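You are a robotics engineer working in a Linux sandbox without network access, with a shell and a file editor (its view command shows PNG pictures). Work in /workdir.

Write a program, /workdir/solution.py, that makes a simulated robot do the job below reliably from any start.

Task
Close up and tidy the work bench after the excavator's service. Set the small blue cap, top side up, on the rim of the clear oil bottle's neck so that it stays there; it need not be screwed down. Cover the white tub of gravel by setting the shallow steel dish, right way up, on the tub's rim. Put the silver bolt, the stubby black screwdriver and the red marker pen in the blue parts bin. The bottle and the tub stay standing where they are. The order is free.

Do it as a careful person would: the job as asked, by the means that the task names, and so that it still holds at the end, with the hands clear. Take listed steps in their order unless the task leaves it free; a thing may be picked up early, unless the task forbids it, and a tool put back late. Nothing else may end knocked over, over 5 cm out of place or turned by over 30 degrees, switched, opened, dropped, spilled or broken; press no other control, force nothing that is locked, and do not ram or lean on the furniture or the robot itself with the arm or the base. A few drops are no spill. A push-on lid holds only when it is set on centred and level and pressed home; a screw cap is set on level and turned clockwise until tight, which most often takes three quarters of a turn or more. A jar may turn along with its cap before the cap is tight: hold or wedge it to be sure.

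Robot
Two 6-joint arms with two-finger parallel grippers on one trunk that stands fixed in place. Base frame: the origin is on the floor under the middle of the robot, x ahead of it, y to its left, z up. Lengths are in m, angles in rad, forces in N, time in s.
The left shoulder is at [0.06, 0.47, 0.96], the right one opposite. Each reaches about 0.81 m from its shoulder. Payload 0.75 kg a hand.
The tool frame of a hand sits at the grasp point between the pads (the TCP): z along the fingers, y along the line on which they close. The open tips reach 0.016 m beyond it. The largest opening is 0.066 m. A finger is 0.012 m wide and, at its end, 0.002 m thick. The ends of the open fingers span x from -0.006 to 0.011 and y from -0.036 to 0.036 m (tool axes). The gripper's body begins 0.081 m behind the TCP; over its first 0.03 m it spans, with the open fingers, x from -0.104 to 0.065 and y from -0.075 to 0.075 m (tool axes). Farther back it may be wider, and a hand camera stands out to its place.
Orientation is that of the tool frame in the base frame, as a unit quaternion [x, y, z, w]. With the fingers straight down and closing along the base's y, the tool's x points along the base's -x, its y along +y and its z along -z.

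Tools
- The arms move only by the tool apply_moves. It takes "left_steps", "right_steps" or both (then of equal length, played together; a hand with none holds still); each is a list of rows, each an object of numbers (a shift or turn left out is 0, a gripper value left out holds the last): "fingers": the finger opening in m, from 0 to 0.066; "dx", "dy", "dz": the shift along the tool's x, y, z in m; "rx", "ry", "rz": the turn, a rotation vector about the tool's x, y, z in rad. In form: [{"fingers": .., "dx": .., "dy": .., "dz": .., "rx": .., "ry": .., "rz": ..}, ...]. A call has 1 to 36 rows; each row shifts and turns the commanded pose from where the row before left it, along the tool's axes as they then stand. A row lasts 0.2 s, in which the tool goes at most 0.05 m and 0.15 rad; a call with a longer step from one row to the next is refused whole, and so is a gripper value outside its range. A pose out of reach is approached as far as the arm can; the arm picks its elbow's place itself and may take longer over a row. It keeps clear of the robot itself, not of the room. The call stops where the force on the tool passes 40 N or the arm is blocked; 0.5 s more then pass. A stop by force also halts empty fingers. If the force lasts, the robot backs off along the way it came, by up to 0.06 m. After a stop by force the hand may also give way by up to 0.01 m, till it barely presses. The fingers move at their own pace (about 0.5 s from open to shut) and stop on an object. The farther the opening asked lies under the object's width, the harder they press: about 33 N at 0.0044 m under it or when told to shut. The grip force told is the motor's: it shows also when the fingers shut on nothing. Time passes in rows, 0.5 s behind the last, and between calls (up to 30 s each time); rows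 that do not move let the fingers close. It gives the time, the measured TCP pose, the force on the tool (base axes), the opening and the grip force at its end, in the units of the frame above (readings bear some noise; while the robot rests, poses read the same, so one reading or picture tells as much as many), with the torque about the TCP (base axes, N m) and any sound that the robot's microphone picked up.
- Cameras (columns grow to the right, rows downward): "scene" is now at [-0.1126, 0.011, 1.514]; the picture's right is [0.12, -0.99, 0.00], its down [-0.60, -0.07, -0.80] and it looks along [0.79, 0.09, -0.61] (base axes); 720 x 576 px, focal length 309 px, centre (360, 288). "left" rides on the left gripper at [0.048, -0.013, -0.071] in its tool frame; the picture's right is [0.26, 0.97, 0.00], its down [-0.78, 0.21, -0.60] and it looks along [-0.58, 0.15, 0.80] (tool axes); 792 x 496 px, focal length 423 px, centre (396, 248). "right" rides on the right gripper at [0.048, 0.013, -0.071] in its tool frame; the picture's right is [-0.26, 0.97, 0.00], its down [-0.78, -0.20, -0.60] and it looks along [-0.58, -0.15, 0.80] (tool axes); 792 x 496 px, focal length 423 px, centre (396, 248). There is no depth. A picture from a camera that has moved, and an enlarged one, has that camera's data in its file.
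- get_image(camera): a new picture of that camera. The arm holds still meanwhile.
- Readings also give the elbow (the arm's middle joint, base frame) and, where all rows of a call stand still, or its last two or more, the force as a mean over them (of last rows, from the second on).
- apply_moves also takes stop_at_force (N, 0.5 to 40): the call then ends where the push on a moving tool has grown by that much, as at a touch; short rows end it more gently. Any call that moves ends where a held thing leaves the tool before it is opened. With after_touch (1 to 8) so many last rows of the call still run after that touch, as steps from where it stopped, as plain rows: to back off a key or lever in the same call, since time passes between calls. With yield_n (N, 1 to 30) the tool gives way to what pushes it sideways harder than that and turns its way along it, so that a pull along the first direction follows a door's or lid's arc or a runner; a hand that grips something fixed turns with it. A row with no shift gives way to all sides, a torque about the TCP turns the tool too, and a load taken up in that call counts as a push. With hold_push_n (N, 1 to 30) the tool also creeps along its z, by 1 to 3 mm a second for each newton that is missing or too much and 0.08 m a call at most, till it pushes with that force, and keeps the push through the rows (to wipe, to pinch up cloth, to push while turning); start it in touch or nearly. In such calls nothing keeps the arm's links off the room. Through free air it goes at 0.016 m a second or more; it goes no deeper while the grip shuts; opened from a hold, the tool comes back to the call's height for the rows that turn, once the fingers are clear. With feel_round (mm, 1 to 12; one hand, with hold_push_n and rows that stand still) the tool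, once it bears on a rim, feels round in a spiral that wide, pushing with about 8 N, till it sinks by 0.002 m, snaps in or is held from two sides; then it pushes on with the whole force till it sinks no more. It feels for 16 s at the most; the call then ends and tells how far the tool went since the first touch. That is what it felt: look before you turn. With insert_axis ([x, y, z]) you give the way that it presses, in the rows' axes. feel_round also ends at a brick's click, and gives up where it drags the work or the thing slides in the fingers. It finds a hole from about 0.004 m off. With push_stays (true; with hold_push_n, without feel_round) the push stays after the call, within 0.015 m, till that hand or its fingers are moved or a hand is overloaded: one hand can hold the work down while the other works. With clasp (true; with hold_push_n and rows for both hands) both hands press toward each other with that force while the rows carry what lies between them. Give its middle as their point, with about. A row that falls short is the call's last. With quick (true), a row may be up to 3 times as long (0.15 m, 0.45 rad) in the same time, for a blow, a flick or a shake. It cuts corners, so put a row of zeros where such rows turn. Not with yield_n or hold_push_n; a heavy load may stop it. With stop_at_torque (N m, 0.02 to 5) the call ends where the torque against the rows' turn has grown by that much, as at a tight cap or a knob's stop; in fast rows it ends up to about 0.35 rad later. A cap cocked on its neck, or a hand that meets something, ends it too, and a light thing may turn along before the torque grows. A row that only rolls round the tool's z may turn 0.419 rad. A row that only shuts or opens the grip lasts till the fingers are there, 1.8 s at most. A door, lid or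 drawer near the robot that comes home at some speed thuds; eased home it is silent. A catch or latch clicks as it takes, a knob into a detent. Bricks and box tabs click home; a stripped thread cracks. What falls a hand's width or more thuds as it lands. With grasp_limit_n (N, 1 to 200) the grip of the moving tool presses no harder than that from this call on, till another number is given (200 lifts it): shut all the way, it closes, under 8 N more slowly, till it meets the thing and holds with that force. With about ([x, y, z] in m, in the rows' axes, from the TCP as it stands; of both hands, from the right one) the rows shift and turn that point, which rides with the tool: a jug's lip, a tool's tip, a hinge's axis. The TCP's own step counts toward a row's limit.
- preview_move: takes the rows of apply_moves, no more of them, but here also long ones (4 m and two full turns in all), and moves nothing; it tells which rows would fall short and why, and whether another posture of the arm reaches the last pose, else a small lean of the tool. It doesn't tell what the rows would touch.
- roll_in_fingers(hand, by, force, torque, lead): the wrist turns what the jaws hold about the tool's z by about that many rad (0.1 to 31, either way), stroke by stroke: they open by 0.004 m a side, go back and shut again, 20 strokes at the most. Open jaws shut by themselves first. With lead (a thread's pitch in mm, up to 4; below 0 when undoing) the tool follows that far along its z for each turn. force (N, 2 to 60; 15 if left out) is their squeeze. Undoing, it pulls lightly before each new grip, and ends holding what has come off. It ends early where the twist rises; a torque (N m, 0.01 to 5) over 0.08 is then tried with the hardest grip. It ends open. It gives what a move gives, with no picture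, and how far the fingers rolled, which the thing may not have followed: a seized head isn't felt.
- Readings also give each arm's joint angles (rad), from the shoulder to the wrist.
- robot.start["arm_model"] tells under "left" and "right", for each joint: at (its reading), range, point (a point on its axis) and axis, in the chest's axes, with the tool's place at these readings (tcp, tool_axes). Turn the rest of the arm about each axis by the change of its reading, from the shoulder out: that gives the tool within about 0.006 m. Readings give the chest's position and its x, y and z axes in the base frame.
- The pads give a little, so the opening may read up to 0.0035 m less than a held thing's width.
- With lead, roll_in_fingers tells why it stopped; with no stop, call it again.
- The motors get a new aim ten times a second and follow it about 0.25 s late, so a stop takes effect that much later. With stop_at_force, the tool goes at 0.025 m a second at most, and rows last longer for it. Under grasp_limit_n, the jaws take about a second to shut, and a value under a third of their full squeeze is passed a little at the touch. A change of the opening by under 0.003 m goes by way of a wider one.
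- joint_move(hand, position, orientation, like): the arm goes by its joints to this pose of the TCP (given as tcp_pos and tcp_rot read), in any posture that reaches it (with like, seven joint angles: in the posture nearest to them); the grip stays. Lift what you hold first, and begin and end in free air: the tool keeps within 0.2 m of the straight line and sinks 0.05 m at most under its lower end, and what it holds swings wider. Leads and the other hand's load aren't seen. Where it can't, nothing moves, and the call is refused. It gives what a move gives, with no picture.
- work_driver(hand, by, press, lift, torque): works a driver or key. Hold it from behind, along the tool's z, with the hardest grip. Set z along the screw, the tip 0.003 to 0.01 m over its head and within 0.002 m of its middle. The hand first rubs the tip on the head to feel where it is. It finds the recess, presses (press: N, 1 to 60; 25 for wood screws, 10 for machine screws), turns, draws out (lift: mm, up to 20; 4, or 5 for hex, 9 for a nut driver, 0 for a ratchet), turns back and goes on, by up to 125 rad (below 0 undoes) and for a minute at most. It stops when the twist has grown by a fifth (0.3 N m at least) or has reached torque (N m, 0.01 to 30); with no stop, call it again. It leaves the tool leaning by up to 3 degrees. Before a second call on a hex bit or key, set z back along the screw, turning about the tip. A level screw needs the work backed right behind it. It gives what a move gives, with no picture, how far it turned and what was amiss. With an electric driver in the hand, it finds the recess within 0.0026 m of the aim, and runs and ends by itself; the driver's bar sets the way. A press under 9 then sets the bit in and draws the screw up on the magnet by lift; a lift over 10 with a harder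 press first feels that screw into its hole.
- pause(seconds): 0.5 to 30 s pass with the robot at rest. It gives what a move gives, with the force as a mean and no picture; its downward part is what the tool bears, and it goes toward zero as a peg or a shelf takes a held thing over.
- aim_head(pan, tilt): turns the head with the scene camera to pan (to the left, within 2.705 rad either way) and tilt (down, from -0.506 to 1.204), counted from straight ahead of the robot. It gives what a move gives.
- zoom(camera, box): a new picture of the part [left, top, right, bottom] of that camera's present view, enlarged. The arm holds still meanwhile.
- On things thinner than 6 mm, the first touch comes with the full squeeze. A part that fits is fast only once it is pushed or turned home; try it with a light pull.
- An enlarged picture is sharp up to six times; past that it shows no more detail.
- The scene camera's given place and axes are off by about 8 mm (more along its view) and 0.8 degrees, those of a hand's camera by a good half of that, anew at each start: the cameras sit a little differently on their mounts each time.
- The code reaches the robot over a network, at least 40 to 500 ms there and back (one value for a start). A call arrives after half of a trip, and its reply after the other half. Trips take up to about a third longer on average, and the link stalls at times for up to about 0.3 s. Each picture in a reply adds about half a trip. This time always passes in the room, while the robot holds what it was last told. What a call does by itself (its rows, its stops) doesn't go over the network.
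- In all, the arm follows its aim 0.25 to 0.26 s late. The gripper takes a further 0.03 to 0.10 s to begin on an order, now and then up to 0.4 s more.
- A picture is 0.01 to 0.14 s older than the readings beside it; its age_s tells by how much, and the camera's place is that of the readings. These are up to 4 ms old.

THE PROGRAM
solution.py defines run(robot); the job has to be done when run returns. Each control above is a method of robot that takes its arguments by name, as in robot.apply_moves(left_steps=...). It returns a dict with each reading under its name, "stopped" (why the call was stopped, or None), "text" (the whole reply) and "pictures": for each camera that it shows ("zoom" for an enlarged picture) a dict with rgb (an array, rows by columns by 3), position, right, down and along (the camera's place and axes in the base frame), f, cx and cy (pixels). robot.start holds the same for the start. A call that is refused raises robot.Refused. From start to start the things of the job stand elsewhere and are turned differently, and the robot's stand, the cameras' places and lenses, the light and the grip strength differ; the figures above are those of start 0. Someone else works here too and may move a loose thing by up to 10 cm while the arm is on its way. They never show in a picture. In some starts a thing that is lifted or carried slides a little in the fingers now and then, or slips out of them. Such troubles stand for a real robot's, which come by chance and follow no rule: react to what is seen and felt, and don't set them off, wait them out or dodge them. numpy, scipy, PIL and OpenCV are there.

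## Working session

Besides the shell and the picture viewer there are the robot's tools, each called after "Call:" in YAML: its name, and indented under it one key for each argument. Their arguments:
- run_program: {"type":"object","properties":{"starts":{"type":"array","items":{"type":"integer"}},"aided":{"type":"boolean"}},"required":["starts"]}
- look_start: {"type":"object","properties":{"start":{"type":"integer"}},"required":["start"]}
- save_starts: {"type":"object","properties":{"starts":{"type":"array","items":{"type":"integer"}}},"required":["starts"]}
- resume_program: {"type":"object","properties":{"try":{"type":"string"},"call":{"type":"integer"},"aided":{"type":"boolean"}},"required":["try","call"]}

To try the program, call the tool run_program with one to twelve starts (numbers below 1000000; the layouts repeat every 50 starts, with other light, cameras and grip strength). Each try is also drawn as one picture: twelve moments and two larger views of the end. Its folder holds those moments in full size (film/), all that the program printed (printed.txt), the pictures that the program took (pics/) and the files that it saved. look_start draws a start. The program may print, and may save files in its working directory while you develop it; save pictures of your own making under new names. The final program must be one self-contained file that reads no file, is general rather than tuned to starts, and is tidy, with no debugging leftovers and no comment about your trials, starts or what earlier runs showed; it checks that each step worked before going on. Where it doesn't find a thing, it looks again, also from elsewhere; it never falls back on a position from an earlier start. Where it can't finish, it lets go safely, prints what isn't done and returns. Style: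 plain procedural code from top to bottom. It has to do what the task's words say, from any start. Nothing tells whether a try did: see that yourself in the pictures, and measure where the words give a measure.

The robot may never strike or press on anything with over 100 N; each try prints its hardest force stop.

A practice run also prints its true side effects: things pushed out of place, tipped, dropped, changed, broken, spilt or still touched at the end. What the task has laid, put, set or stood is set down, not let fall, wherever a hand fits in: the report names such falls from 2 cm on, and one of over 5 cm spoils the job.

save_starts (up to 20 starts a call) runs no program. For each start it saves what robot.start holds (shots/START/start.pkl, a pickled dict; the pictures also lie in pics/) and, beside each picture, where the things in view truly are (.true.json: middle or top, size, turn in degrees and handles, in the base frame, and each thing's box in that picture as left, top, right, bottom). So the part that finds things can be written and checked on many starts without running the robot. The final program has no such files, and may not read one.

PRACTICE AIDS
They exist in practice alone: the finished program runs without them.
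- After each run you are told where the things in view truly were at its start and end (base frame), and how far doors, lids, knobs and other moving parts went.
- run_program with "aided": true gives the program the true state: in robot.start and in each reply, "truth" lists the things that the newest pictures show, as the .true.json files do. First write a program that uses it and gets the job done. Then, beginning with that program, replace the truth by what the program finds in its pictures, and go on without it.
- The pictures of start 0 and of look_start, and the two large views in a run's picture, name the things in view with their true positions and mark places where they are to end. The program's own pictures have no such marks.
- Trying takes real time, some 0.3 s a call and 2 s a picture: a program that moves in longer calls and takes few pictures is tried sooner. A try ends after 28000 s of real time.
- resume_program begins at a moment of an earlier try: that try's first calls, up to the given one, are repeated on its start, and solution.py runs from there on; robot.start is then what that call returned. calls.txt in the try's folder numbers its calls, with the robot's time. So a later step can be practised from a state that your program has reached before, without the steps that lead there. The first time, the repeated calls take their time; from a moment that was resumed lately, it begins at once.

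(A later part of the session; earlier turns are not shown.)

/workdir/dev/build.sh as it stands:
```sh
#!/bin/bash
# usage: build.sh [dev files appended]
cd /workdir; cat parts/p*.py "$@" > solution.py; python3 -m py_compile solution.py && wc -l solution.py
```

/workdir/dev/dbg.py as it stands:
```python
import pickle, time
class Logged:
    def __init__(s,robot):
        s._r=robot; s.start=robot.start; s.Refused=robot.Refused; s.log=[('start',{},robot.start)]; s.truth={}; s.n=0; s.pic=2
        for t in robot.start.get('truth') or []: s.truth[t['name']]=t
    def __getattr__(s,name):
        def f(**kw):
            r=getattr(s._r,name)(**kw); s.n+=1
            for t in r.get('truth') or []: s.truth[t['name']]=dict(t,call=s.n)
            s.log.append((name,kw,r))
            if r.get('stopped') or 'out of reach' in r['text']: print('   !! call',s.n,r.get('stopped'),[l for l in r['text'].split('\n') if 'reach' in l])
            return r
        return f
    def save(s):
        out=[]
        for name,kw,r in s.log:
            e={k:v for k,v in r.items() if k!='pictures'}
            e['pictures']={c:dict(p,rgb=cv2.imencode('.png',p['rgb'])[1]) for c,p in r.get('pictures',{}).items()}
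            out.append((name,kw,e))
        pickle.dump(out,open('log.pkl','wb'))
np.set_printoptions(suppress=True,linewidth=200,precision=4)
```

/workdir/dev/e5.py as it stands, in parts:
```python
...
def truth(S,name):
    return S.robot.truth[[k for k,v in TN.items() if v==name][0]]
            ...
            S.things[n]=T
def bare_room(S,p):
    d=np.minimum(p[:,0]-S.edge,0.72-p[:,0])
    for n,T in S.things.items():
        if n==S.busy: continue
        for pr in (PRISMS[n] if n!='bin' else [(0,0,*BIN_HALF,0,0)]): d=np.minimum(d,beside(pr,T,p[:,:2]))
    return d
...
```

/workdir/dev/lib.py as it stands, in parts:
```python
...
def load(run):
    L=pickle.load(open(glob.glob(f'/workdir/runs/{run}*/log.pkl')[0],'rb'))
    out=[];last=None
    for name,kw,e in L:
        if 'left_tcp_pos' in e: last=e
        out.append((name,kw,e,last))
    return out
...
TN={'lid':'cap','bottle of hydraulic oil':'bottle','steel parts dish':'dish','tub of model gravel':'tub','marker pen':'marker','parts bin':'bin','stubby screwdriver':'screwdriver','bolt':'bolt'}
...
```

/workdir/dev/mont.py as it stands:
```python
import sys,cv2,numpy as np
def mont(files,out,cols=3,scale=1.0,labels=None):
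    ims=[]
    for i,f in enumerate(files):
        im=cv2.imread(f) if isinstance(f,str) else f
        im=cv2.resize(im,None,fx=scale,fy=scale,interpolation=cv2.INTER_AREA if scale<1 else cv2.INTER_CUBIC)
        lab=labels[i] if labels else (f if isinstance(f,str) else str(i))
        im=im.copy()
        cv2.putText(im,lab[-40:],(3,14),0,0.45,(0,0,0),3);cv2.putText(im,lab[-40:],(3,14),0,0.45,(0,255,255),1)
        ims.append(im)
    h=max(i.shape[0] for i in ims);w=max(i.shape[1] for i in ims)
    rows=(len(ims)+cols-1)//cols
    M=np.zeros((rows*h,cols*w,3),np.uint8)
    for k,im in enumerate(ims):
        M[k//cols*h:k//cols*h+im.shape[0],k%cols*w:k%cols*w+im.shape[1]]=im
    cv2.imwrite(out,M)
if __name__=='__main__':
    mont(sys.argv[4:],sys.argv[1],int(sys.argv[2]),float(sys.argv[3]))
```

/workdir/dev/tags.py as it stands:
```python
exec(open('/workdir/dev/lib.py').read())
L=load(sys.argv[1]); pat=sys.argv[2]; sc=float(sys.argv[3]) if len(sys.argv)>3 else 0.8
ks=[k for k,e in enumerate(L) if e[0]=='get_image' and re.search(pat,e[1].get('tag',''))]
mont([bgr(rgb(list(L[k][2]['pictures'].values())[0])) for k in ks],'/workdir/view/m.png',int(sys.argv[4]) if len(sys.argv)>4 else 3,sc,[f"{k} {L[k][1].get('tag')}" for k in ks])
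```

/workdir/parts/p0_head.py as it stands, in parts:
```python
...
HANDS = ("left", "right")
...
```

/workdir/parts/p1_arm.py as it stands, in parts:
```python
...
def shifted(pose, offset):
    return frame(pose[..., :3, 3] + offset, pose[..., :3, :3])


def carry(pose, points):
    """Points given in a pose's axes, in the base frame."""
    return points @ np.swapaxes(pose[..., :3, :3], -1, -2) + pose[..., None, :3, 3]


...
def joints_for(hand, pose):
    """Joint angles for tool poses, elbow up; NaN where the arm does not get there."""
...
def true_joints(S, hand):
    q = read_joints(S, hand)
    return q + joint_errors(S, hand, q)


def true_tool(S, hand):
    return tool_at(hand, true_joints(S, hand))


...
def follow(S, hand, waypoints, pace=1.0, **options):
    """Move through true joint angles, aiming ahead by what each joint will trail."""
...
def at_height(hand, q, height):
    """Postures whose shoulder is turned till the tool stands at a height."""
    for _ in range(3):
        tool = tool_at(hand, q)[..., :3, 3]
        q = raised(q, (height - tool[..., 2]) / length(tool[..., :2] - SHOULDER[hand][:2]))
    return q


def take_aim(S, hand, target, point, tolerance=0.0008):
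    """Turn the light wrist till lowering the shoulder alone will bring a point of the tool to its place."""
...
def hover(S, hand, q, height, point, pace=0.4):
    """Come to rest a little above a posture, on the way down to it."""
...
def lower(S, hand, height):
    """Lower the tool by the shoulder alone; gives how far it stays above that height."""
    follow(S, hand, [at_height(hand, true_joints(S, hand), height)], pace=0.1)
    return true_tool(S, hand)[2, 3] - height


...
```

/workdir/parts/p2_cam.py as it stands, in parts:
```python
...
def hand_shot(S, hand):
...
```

View /workdir/view/m.png

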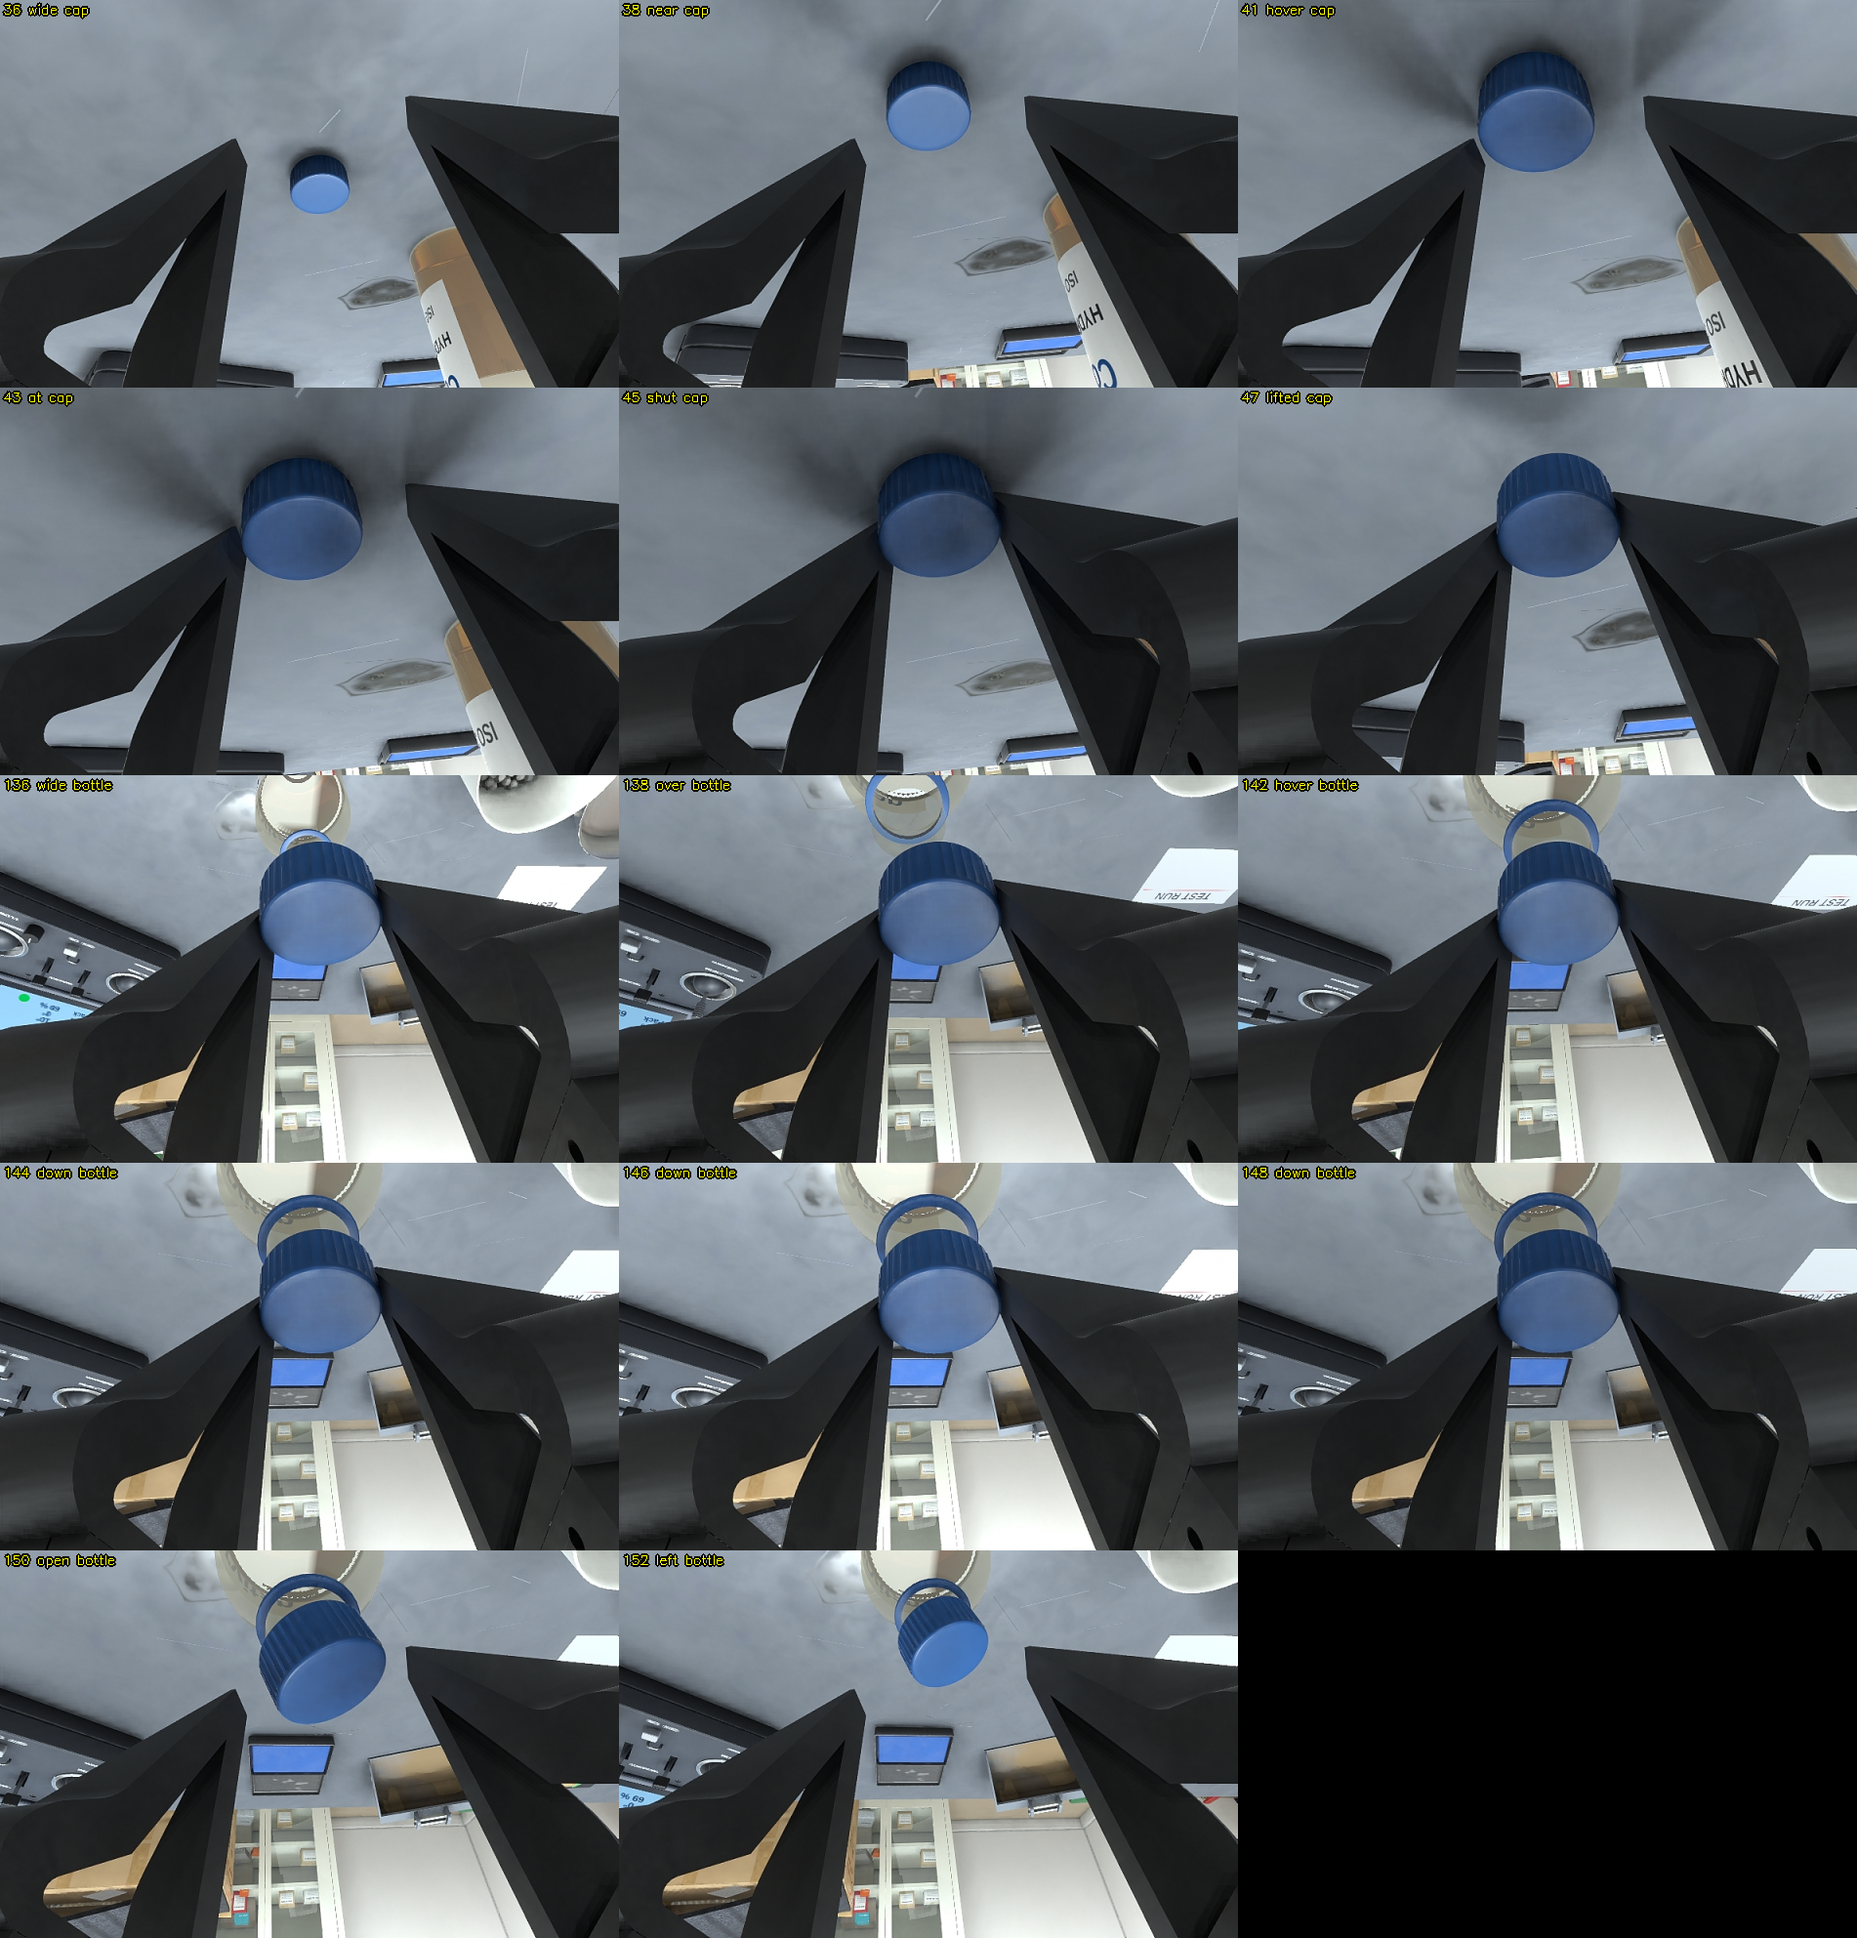

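```bash
cd /workdir && python3 dev/tags.py 007 'marker|screwdriver|bin' 0.47 5
```

```text
(no output)
```

View /workdir/view/m.png

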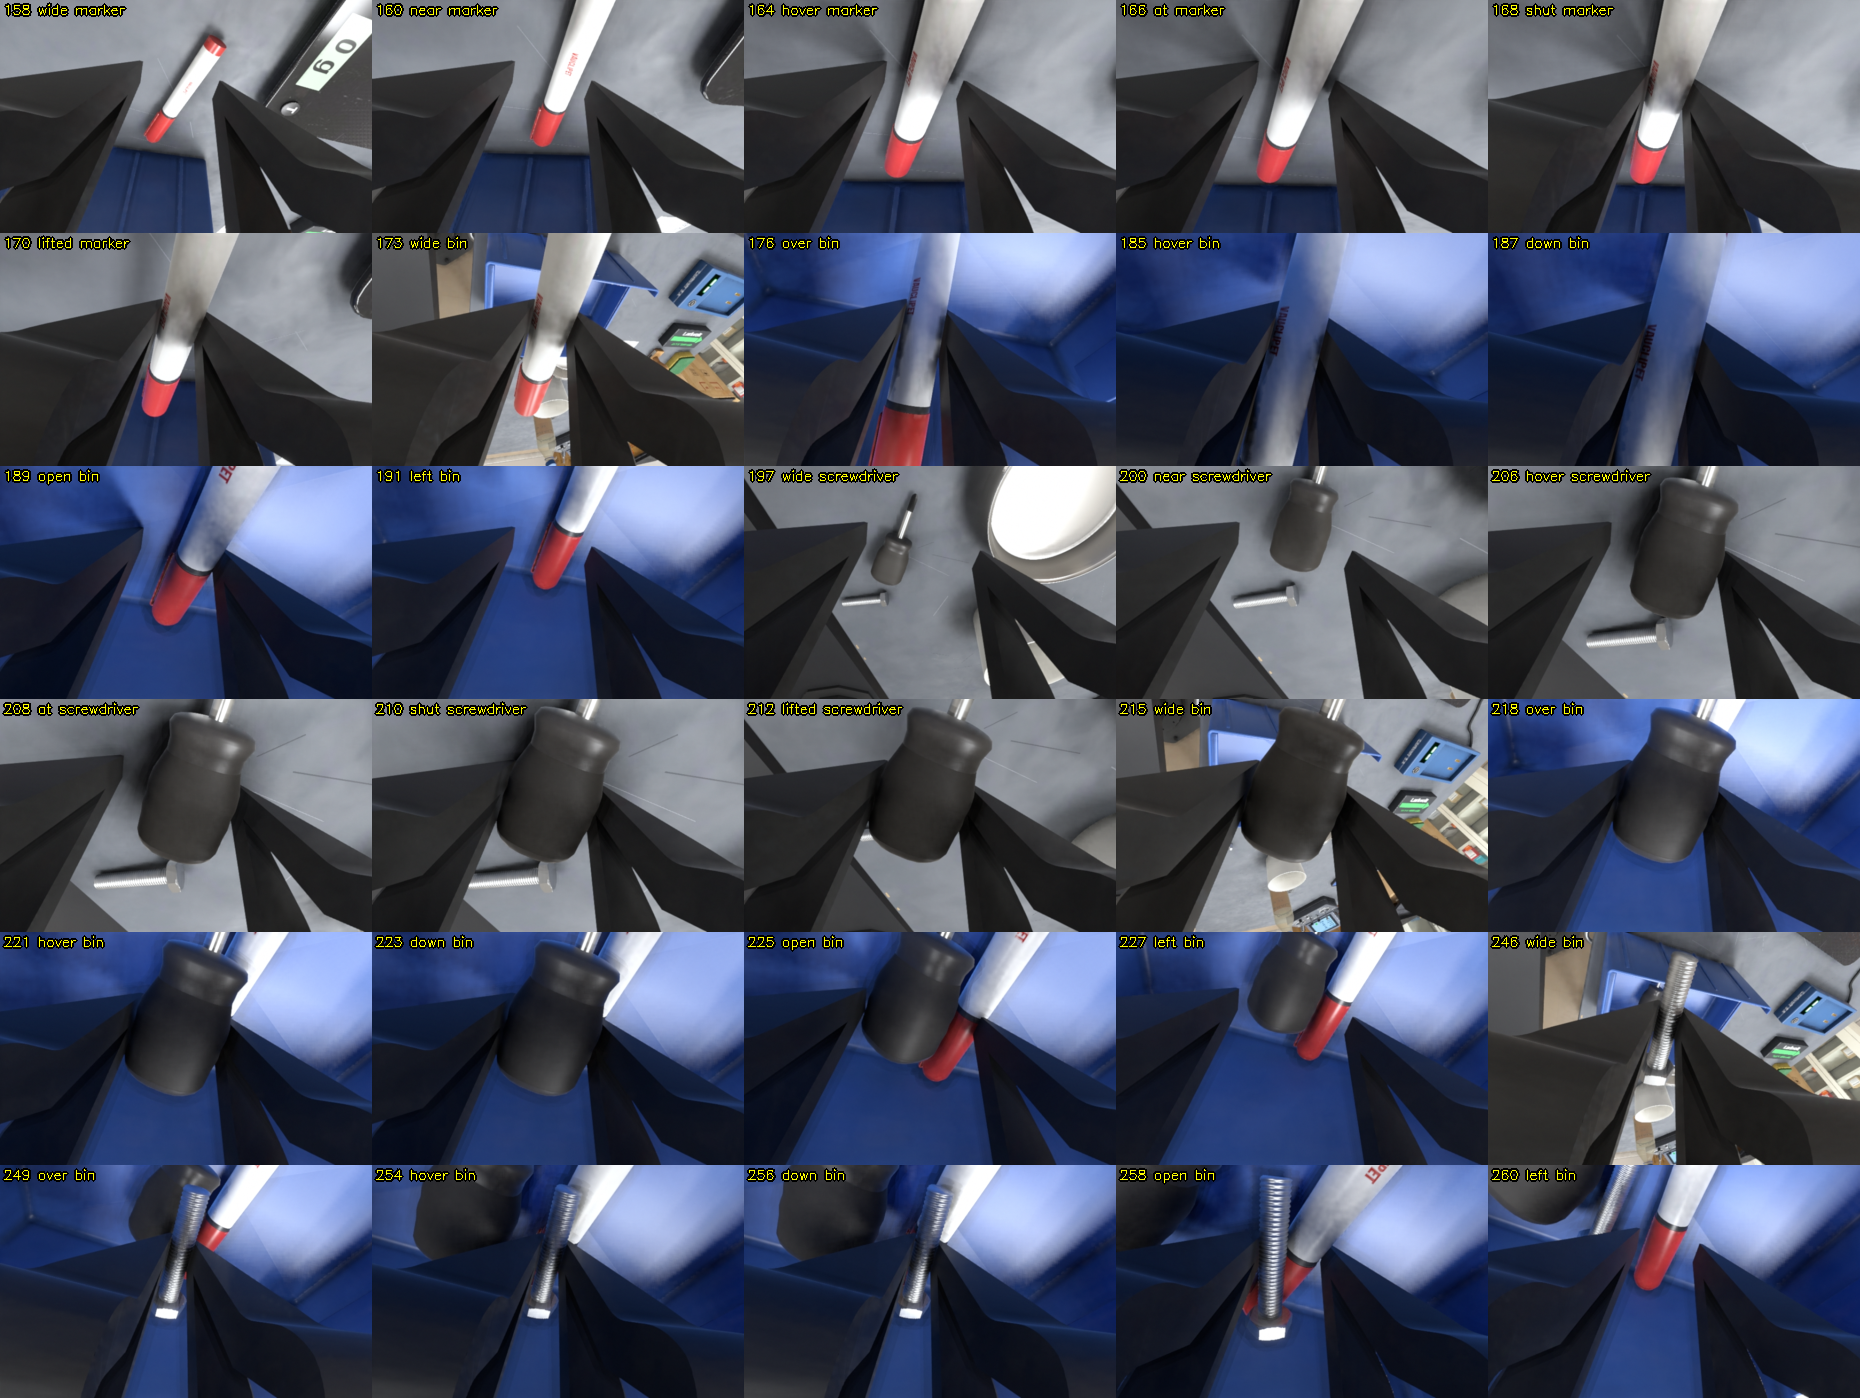

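```bash
cd /workdir && cat > /tmp/v1.py <<'E'
exec(open('/workdir/dev/lib.py').read())
L=load('007')
S=SimpleNamespace(calibration=pickle.load(open('runs/007_start3/cal.pkl','rb')))
for k in list(range(225,233))+list(range(256,266)):
    S.reply=L[k][3]; T=true_tool(S,'left')
    b=[t for t in L[k][2].get('truth',[]) if t['name']=='parts bin']
    print(k,L[k][0],L[k][1].get('tag'),len(L[k][1].get('left_steps',[])),T[:3,3],T[:3,0],T[:3,2],b and b[0]['centre'])
E
python3 /tmp/v1.py
```

```text
225 get_image open bin 0 [0.3731 0.2211 0.936 ] [-0.1035  0.9921 -0.0715] [ 0.0192 -0.0699 -0.9974] [0.385, 0.252, 0.962]
226 apply_moves None 6 [0.3703 0.2237 0.9599] [-0.1125  0.9929 -0.0393] [-0.0157 -0.0414 -0.999 ] [0.384, 0.252, 0.962]
227 get_image left bin 0 [0.3703 0.2237 0.9599] [-0.1125  0.9929 -0.0393] [-0.0157 -0.0414 -0.999 ] [0.384, 0.252, 0.962]
228 apply_moves None 5 [0.3658 0.2281 1.036 ] [-0.0957  0.9806 -0.1713] [ 0.1353 -0.1577 -0.9782] [0.384, 0.252, 0.962]
229 apply_moves None 13 [0.2986 0.47   1.189 ] [-0.9999 -0.0099 -0.0037] [ 0.0038 -0.0077 -1.    ] [0.384, 0.252, 0.962]
230 apply_moves None 3 [0.2978 0.4709 1.1898] [-0.9999 -0.0139 -0.0047] [ 0.0048 -0.0077 -1.    ] [0.384, 0.252, 0.962]
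231 apply_moves None 15 [ 0.267  -0.0261  1.0213] [-0.9927  0.0906 -0.0794] [ 0.0729 -0.0736 -0.9946] [0.384, 0.252, 0.962]
232 get_image wide bolt 0 [ 0.267  -0.0261  1.0213] [-0.9927  0.0906 -0.0794] [ 0.0729 -0.0736 -0.9946] [0.384, 0.252, 0.962]
256 get_image down bin 0 [0.3788 0.2241 0.9371] [-0.1704  0.9673 -0.1878] [ 0.0793 -0.1765 -0.9811] [0.356, 0.252, 0.962]
257 apply_moves None 3 [0.3752 0.2244 0.9205] [-0.1732  0.9721 -0.1585] [ 0.0435 -0.1532 -0.9872] [0.344, 0.254, 0.962]
258 get_image open bin 0 [0.3752 0.2244 0.9205] [-0.1732  0.9721 -0.1585] [ 0.0435 -0.1532 -0.9872] [0.344, 0.254, 0.962]
259 apply_moves None 6 [0.3726 0.2254 0.9474] [-0.1809  0.975  -0.1293] [ 0.0078 -0.1301 -0.9915] [0.343, 0.255, 0.962]
260 get_image left bin 0 [0.3726 0.2254 0.9474] [-0.1809  0.975  -0.1293] [ 0.0078 -0.1301 -0.9915] [0.343, 0.255, 0.962]
261 apply_moves None 5 [0.3698 0.2268 1.0227] [-0.1493  0.9523 -0.2663] [ 0.1673 -0.2411 -0.956 ] [0.343, 0.255, 0.962]
262 apply_moves None 13 [0.2972 0.4706 1.1904] [-1.      0.0006  0.0003] [-0.0003 -0.0023 -1.    ] [0.343, 0.255, 0.962]
263 apply_moves None 0 [0.2969 0.4706 1.1909] [-1.      0.0006  0.0003] [-0.0003 -0.0023 -1.    ] [0.343, 0.255, 0.962]
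264 apply_moves None 0 [0.2966 0.4706 1.1917] [-1.      0.0006 -0.0027] [ 0.0027 -0.0023 -1.    ] [0.343, 0.255, 0.962]
265 apply_moves None 0 [0.2967 0.4706 1.1922] [-1.      0.0006 -0.0047] [ 0.0047 -0.0023 -1.    ] [0.343, 0.255, 0.962]
```

```bash
cd /workdir && cat > /tmp/v1.py <<'E'
exec(open('/workdir/dev/lib.py').read())
L=load('007')
S=SimpleNamespace(calibration=pickle.load(open('runs/007_start3/cal.pkl','rb')))
for k in list(range(243,257)):
    S.reply=L[k][3]; T=true_tool(S,'left')
    b={TN[t['name']]:t['centre'] for t in L[k][2].get('truth',[]) if t['name'] in ('parts bin','marker pen','stubby screwdriver','bolt')}
    print(k,L[k][0],L[k][1].get('tag'),len(L[k][1].get('left_steps',[])),T[:3,3],b)
E
python3 /tmp/v1.py; python3 - <<'E'
import cv2
im=cv2.imread('/workdir/runs/007_start3/film.png'); print(im.shape)
cv2.imwrite('/workdir/view/m.png',cv2.resize(im[720:880,60:600],None,fx=3.4,fy=3.4,interpolation=cv2.INTER_CUBIC))
E
ls runs/007_start3/film
```

```text
243 get_image lifted bolt 0 [ 0.3072 -0.0294  0.9595] {'marker': [0.387, 0.254, 0.913], 'bin': [0.384, 0.252, 0.962], 'screwdriver': [0.357, 0.254, 0.921], 'bolt': [0.305, -0.025, 0.954]}
244 apply_moves None 13 [0.2795 0.3632 1.1639] {'marker': [0.387, 0.254, 0.913], 'bin': [0.384, 0.252, 0.962], 'screwdriver': [0.357, 0.254, 0.921], 'bolt': [0.274, 0.367, 1.157]}
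245 apply_moves None 2 [0.2763 0.3658 1.1676] {'marker': [0.387, 0.254, 0.913], 'bin': [0.384, 0.252, 0.962], 'screwdriver': [0.357, 0.254, 0.921], 'bolt': [0.271, 0.369, 1.16]}
246 get_image wide bin 0 [0.2763 0.3658 1.1676] {'marker': [0.387, 0.254, 0.913], 'bin': [0.384, 0.252, 0.962], 'screwdriver': [0.357, 0.254, 0.921], 'bolt': [0.271, 0.369, 1.16]}
247 apply_moves None 5 [0.2516 0.3789 1.2318] {'marker': [0.387, 0.254, 0.913], 'bin': [0.384, 0.252, 0.962], 'screwdriver': [0.357, 0.254, 0.921], 'bolt': [0.246, 0.382, 1.225]}
248 apply_moves None 9 [0.3716 0.228  0.9662] {'marker': [0.387, 0.254, 0.913], 'bin': [0.384, 0.252, 0.962], 'screwdriver': [0.357, 0.254, 0.921], 'bolt': [0.366, 0.232, 0.96]}
249 get_image over bin 0 [0.3716 0.228  0.9662] {'marker': [0.387, 0.254, 0.913], 'bin': [0.384, 0.252, 0.962], 'screwdriver': [0.357, 0.254, 0.921], 'bolt': [0.366, 0.231, 0.96]}
250 apply_moves None 3 [0.3847 0.2257 0.9538] {'marker': [0.39, 0.254, 0.913], 'bin': [0.384, 0.252, 0.962], 'screwdriver': [0.367, 0.253, 0.922], 'bolt': [0.38, 0.23, 0.947]}
251 apply_moves None 3 [0.3735 0.2263 0.937 ] {'marker': [0.372, 0.254, 0.912], 'bin': [0.356, 0.252, 0.962], 'screwdriver': [0.338, 0.253, 0.92], 'bolt': [0.368, 0.23, 0.93]}
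252 apply_moves None 2 [0.3738 0.2256 0.9373] {'marker': [0.372, 0.253, 0.912], 'bin': [0.356, 0.252, 0.962], 'screwdriver': [0.338, 0.253, 0.92], 'bolt': [0.368, 0.23, 0.93]}
253 apply_moves None 2 [0.3763 0.225  0.9373] {'marker': [0.374, 0.253, 0.912], 'bin': [0.356, 0.252, 0.962], 'screwdriver': [0.338, 0.253, 0.92], 'bolt': [0.371, 0.229, 0.93]}
254 get_image hover bin 0 [0.3763 0.225  0.9373] {'marker': [0.374, 0.253, 0.912], 'bin': [0.356, 0.252, 0.962], 'screwdriver': [0.338, 0.253, 0.92], 'bolt': [0.371, 0.229, 0.93]}
255 apply_moves None 4 [0.3788 0.2241 0.9371] {'marker': [0.375, 0.252, 0.912], 'bin': [0.356, 0.252, 0.962], 'screwdriver': [0.338, 0.253, 0.92], 'bolt': [0.374, 0.228, 0.93]}
256 get_image down bin 0 [0.3788 0.2241 0.9371] {'marker': [0.375, 0.252, 0.912], 'bin': [0.356, 0.252, 0.962], 'screwdriver': [0.338, 0.253, 0.92], 'bolt': [0.374, 0.228, 0.93]}
(1000, 1280, 3)
00_0s.png
01_26s.png
02_57s.png
03_88s.png
04_126s.png
05_161s.png
06_212s.png
07_273s.png
08_346s.png
09_408s.png
10_510s.png
11_597s.png
```

View /workdir/view/m.png

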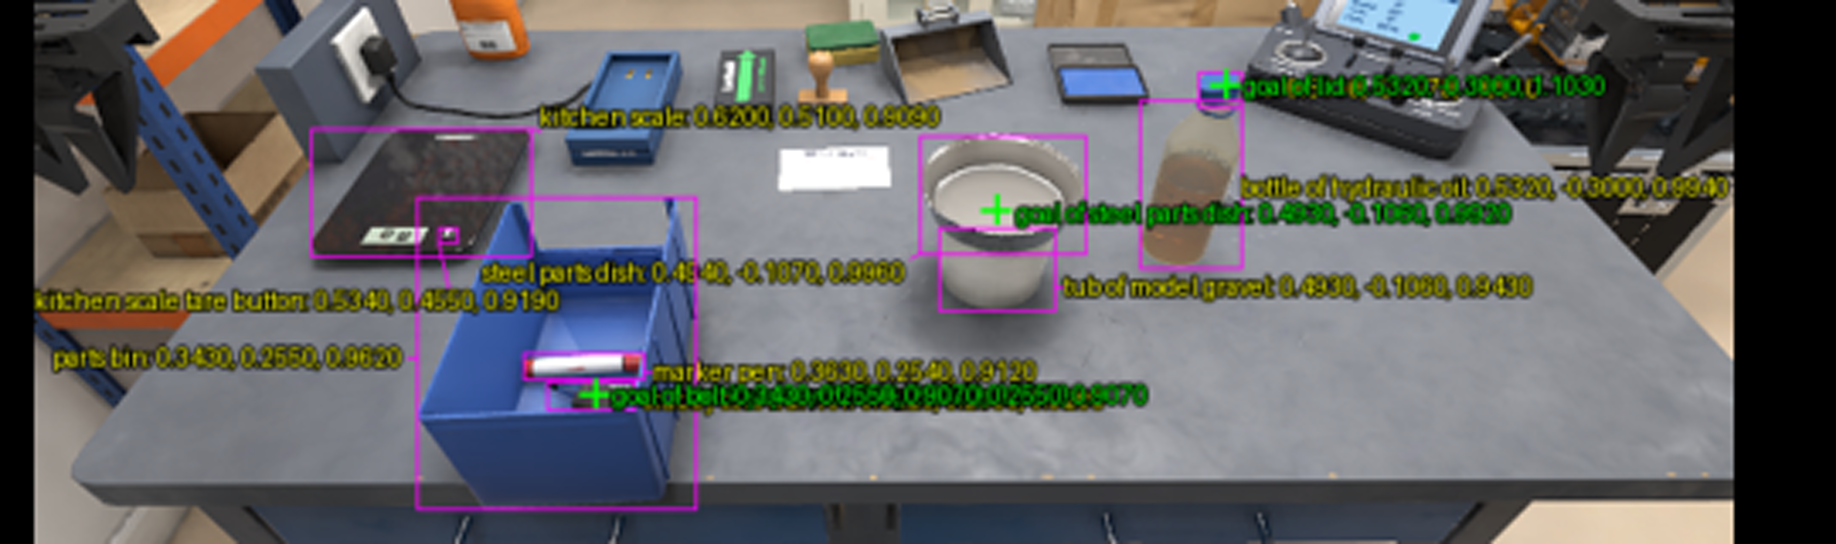

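```bash
cd /workdir && sed -n '138,150p' runs/007_start3/calls.txt | cut -c1-150; cat > dev/e6.py <<'E'
def run(robot):
    robot=Logged(robot)
    S=SimpleNamespace(robot=robot,reply=robot.start,calibration=pickle.load(open('/workdir/runs/007_start3/cal.pkl','rb')),lag={h:np.zeros(6) for h in HANDS},ties=[],fingertips=[],things={})
    h='right'
    try:
        S.reply=robot.pause(seconds=0.5); hand_shot(S,h)
        T=true_tool(S,h); c=np.array(truth(S,'cap')['centre']); print(c,T)
        base=shifted(T,np.array([0.532,-0.300,1.096])-c); point=(np.linalg.inv(T)@np.r_[c,1])[:3]
        for off in [(0,0),(-1,0),(-2,0),(-3,0),(1,0),(2,0),(0,-1),(0,-2),(0,-3),(0,1),(0,2),(-1,-1)]:
            tool=shifted(base,np.r_[off,0]*0.001); q=joints_for(h,tool)
            follow(S,h,[at_height(h,true_joints(S,h),tool[2,3]+0.025)],0.3)
            e=hover(S,h,q,0.008,point); take_aim(S,h,tool,point,0.0004)
            hand_shot(S,h); S.robot.log[-1][1]['tag']='hover %s'%(off,)
            out=[]
            for dz in (0,-0.005,-0.01,-0.016):
                lower(S,h,tool[2,3]+dz); t=truth(S,'cap')
                out.append((list(np.round((carry(true_tool(S,h),point[None])[0]-[0.532,-0.3,1.096])*1000,1).tolist()),t['centre'],t['tilt']))
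                if dz in (0,-0.016): hand_shot(S,h); S.robot.log[-1][1]['tag']='down %s'%(off,)
            print(off,truth(S,'bottle')['centre'],truth(S,'bottle')['tilt']); 
            for o in out: print('    ',o)
    finally: robot.save()
E
python3 - <<'E'
s=open('/workdir/dev/e5.py').read()
open('/workdir/dev/truth.py','w').write(s[:s.index('def bare_room')])
E
dev/build.sh dev/dbg.py dev/truth.py dev/e6.py
```

```text
138 337.3 s get_image
139 339.0 s apply_moves
140 340.4 s apply_moves
141 341.5 s apply_moves
142 341.9 s get_image
143 343.6 s apply_moves
144 343.9 s get_image
145 345.4 s apply_moves
146 345.7 s get_image
147 347.4 s apply_moves
148 347.6 s get_image
149 350.4 s apply_moves
150 350.7 s get_image
931 solution.py
```

Call:
resume_program:
  try: "007_start3"
  call: 142
  aided: true

```text
start 3: the program ran to its end; ended at 567 s after 189 calls; force stops 0; side effects: oil bottle/cap is still touched; picture: runs/008_start3/film.png
truly, at the start (base frame, m): lid middle [0.44, -0.4, 0.908], turned -90.0 degrees; bottle of hydraulic oil middle [0.532, -0.3, 0.994], turned 35.0 degrees; steel parts dish middle [0.52, 0.06, 0.921], turned -90.0 degrees; tub of model gravel middle [0.493, -0.106, 0.943], turned -25.0 degrees; marker pen middle [0.428, 0.427, 0.909], turned -103.0 degrees; parts bin middle [0.388, 0.248, 0.962], turned 94.0 degrees; stubby screwdriver middle [0.365, 0.046, 0.916], turned 59.0 degrees; bolt middle [0.304, -0.029, 0.909], turned 178.0 degrees; kitchen scale tare button middle [0.534, 0.455, 0.919], slid to -0.0 (shut 0.0, open 0.002); kitchen scale middle [0.62, 0.51, 0.909], turned -90.0 degrees; left bench drawer middle [0.418, 0.315, 0.789], slid to 0.0 (shut 0.0, open 0.34); right bench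 drawer middle [0.418, -0.27, 0.789], slid to 0.0 (shut 0.0, open 0.34)
truly, at the end (base frame, m): lid middle [0.535, -0.3, 1.09], turned -78.0 degrees; bottle of hydraulic oil middle [0.523, -0.305, 0.994], turned 35.0 degrees; steel parts dish middle [0.52, 0.06, 0.921], turned -90.0 degrees; tub of model gravel middle [0.493, -0.106, 0.943], turned -25.0 degrees; marker pen middle [0.428, 0.427, 0.909], turned -103.0 degrees; parts bin middle [0.388, 0.248, 0.962], turned 94.0 degrees; stubby screwdriver middle [0.365, 0.046, 0.916], turned 59.0 degrees; bolt middle [0.304, -0.029, 0.909], turned 178.0 degrees; right bench drawer middle [0.418, -0.27, 0.789], slid to 0.0 (shut 0.0, open 0.34); ink pad middle [0.87, -0.28, 0.908], turned -90.0 degrees; kitchen scale tare button middle [0.534, 0.455, 0.919], slid to -0.0 (shut 0.0, open 0.002); transmitter power switch middle [0.759, -0.573, 0.953], slid to -0.0 (shut -0.012, open 0.0); oil flow dial middle [0.728, -0.601, 0.956], turned to 0.0 degrees (shut -120.0, open 120.0); left stick sideways middle [0.841, -0.528, 0.95], turned to -0.0 degrees (shut 0.0, open 25.0); left track lever middle [0.823, -0.585, 0.971], turned to 0.0 degrees (shut 0.0, open 25.0); right stick middle [0.749, -0.654, 0.978], turned to 0.0 degrees (shut 0.0, open 25.0)
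truly, parts that move: kitchen scale tare button slides from 0 (shut) to 2 (open) mm: -0 at the start, -0 to -0 on the way, -0 at the end; left bench drawer slides from 0 (shut) to 340 (open) mm: 0 at the start, 0 to 0 on the way, 0 at the end; right bench drawer slides from 0 (shut) to 340 (open) mm: 0 at the start, 0 to 0 on the way, 0 at the end; charger start key slides from 0 (shut) to 2 (open) mm: -0 at the start, -0 to -0 on the way, -0 at the end; oil flow dial turns from -120 (shut) to 120 (open) degrees: 0 at the start, 0 to 0 on the way, 0 at the end; transmitter power switch slides from -12 (shut) to 0 (open) mm: -0 at the start, -0 to -0 on the way, -0 at the end; right stick turns from 0 (shut) to 25 (open) degrees: 0 at the start, 0 to 0 on the way, 0 at the end; left stick turns from 0 (shut) to 25 (open) degrees: 0 at the start, 0 to 0 on the way, 0 at the end
09], 1)
     ([2.9, 0.7, -9.8], [0.534, -0.3, 1.087], 1)
     ([3.6, 0.5, -10.2], [0.535, -0.3, 1.087], 1)
(-2, 0) [0.532, -0.299, 0.994] 1
     ([-0.0, 0.9, 0.2], [0.531, -0.3, 1.097], 0)
     ([1.7, 2.4, -9.9], [0.533, -0.299, 1.087], 1)
     ([1.7, 2.4, -9.9], [0.533, -0.298, 1.087], 1)
     ([2.5, 2.6, -10.3], [0.534, -0.298, 1.087], 1)
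(-3, 0) [0.533, -0.301, 0.994] 1
     ([-4.5, 0.8, -1.0], [0.527, -0.3, 1.096], 1)
     ([-3.2, 1.2, -0.5], [0.528, -0.299, 1.096], 1)
     ([-3.0, 1.3, -1.0], [0.529, -0.299, 1.096], 1)
     ([-0.7, 1.6, -1.3], [0.531, -0.299, 1.096], 1)
(1, 0) [0.531, -0.301, 0.994] 0
     ([1.0, 1.6, -1.3], [0.533, -0.299, 1.096], 1)
     ([1.7, 1.8, -0.5], [0.533, -0.299, 1.096], 1)
     ([3.4, 1.9, -2.3], [0.535, -0.298, 1.096], 2)
     ([7.5, 2.4, -12.2], [0.538, -0.298, 1.089], 37)
(2, 0) [0.523, -0.305, 0.994] 0
     ([3.0, 1.2, -2.1], [0.534, -0.3, 1.099], 36)
     ([4.4, 1.1, -7.1], [0.535, -0.299, 1.093], 37)
     ([5.3, 1.4, -10.7], [0.536, -0.299, 1.09], 37)
     ([6.0, 1.2, -11.6], [0.537, -0.299, 1.09], 37)
(0, -1) [0.523, -0.305, 0.994] 0
     ([0.7, -0.1, -6.4], [0.531, -0.301, 1.094], 37)
     ([-0.0, 0.3, -5.2], [0.531, -0.301, 1.096], 37)
     ([1.7, 0.9, -10.6], [0.532, -0.3, 1.09], 38)
     ([2.1, -0.1, -11.1], [0.533, -0.301, 1.09], 38)
(0, -2) [0.523, -0.305, 0.994] 0
     ([2.1, -1.1, -2.9], [0.533, -0.302, 1.098], 36)
     ([3.0, -1.0, -6.5], [0.534, -0.302, 1.095], 37)
     ([4.6, -0.5, -10.3], [0.535, -0.301, 1.091], 37)
     ([5.6, 0.9, -10.4], [0.536, -0.3, 1.09], 37)
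(0, -3) [0.523, -0.305, 0.994] 0
     ([0.3, -2.9, -1.0], [0.531, -0.304, 1.1], 35)
     ([0.8, -3.2, -5.8], [0.531, -0.304, 1.095], 36)
     ([1.8, -2.4, -9.6], [0.533, -0.303, 1.09], 37)
     ([2.5, -1.7, -11.2], [0.533, -0.302, 1.09], 37)
(0, 1) [0.523, -0.305, 0.994] 0
     ([1.2, 0.9, -1.0], [0.531, -0.3, 1.1], 36)
     ([2.3, 1.2, -7.3], [0.533, -0.299, 1.093], 37)
     ([3.0, 1.3, -9.7], [0.534, -0.299, 1.091], 37)
     ([4.3, 0.8, -11.0], [0.535, -0.3, 1.09], 37)
(0, 2) [0.523, -0.305, 0.994] 0
     ([0.7, 1.4, -5.2], [0.531, -0.299, 1.095], 37)
     ([0.9, 1.5, -7.0], [0.531, -0.299, 1.094], 37)
     ([3.1, 1.4, -9.5], [0.534, -0.299, 1.091], 38)
     ([4.8, 1.3, -11.2], [0.536, -0.3, 1.09], 37)
(-1, -1) [0.523, -0.305, 0.994] 0
     ([1.0, -0.4, -3.3], [0.532, -0.301, 1.097], 36)
     ([2.1, -0.1, -10.4], [0.533, -0.301, 1.09], 37)
     ([2.5, -1.0, -10.5], [0.533, -0.301, 1.09], 37)
     ([4.6, 0.3, -11.5], [0.535, -0.3, 1.09], 37)
```

```bash
cd /workdir && head -22 runs/008_start3/printed.txt
```

```text
[ 0.53  -0.301  1.105] [[-0.8983 -0.3366  0.2824  0.5308]
 [-0.3203  0.9417  0.1034 -0.3074]
 [-0.3008  0.0025 -0.9537  1.1173]
 [ 0.      0.      0.      1.    ]]
(0, 0) [0.535, -0.299, 0.995] 2
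     ([1.3, -0.3, -0.5], [0.533, -0.3, 1.096], 2)
     ([1.9, -0.1, 0.4], [0.534, -0.3, 1.096], 2)
     ([4.6, 1.3, -10.3], [0.536, -0.299, 1.087], 1)
     ([5.5, 1.1, -9.9], [0.537, -0.299, 1.087], 1)
(-1, 0) [0.534, -0.3, 0.994] 1
     ([-0.9, -0.2, 0.1], [0.531, -0.301, 1.097], 0)
     ([1.6, -0.2, -6.5], [0.533, -0.301, 1.09], 1)
     ([2.9, 0.7, -9.8], [0.534, -0.3, 1.087], 1)
     ([3.6, 0.5, -10.2], [0.535, -0.3, 1.087], 1)
(-2, 0) [0.532, -0.299, 0.994] 1
     ([-0.0, 0.9, 0.2], [0.531, -0.3, 1.097], 0)
     ([1.7, 2.4, -9.9], [0.533, -0.299, 1.087], 1)
     ([1.7, 2.4, -9.9], [0.533, -0.298, 1.087], 1)
     ([2.5, 2.6, -10.3], [0.534, -0.298, 1.087], 1)
(-3, 0) [0.533, -0.301, 0.994] 1
     ([-4.5, 0.8, -1.0], [0.527, -0.3, 1.096], 1)
     ([-3.2, 1.2, -0.5], [0.528, -0.299, 1.096], 1)
```

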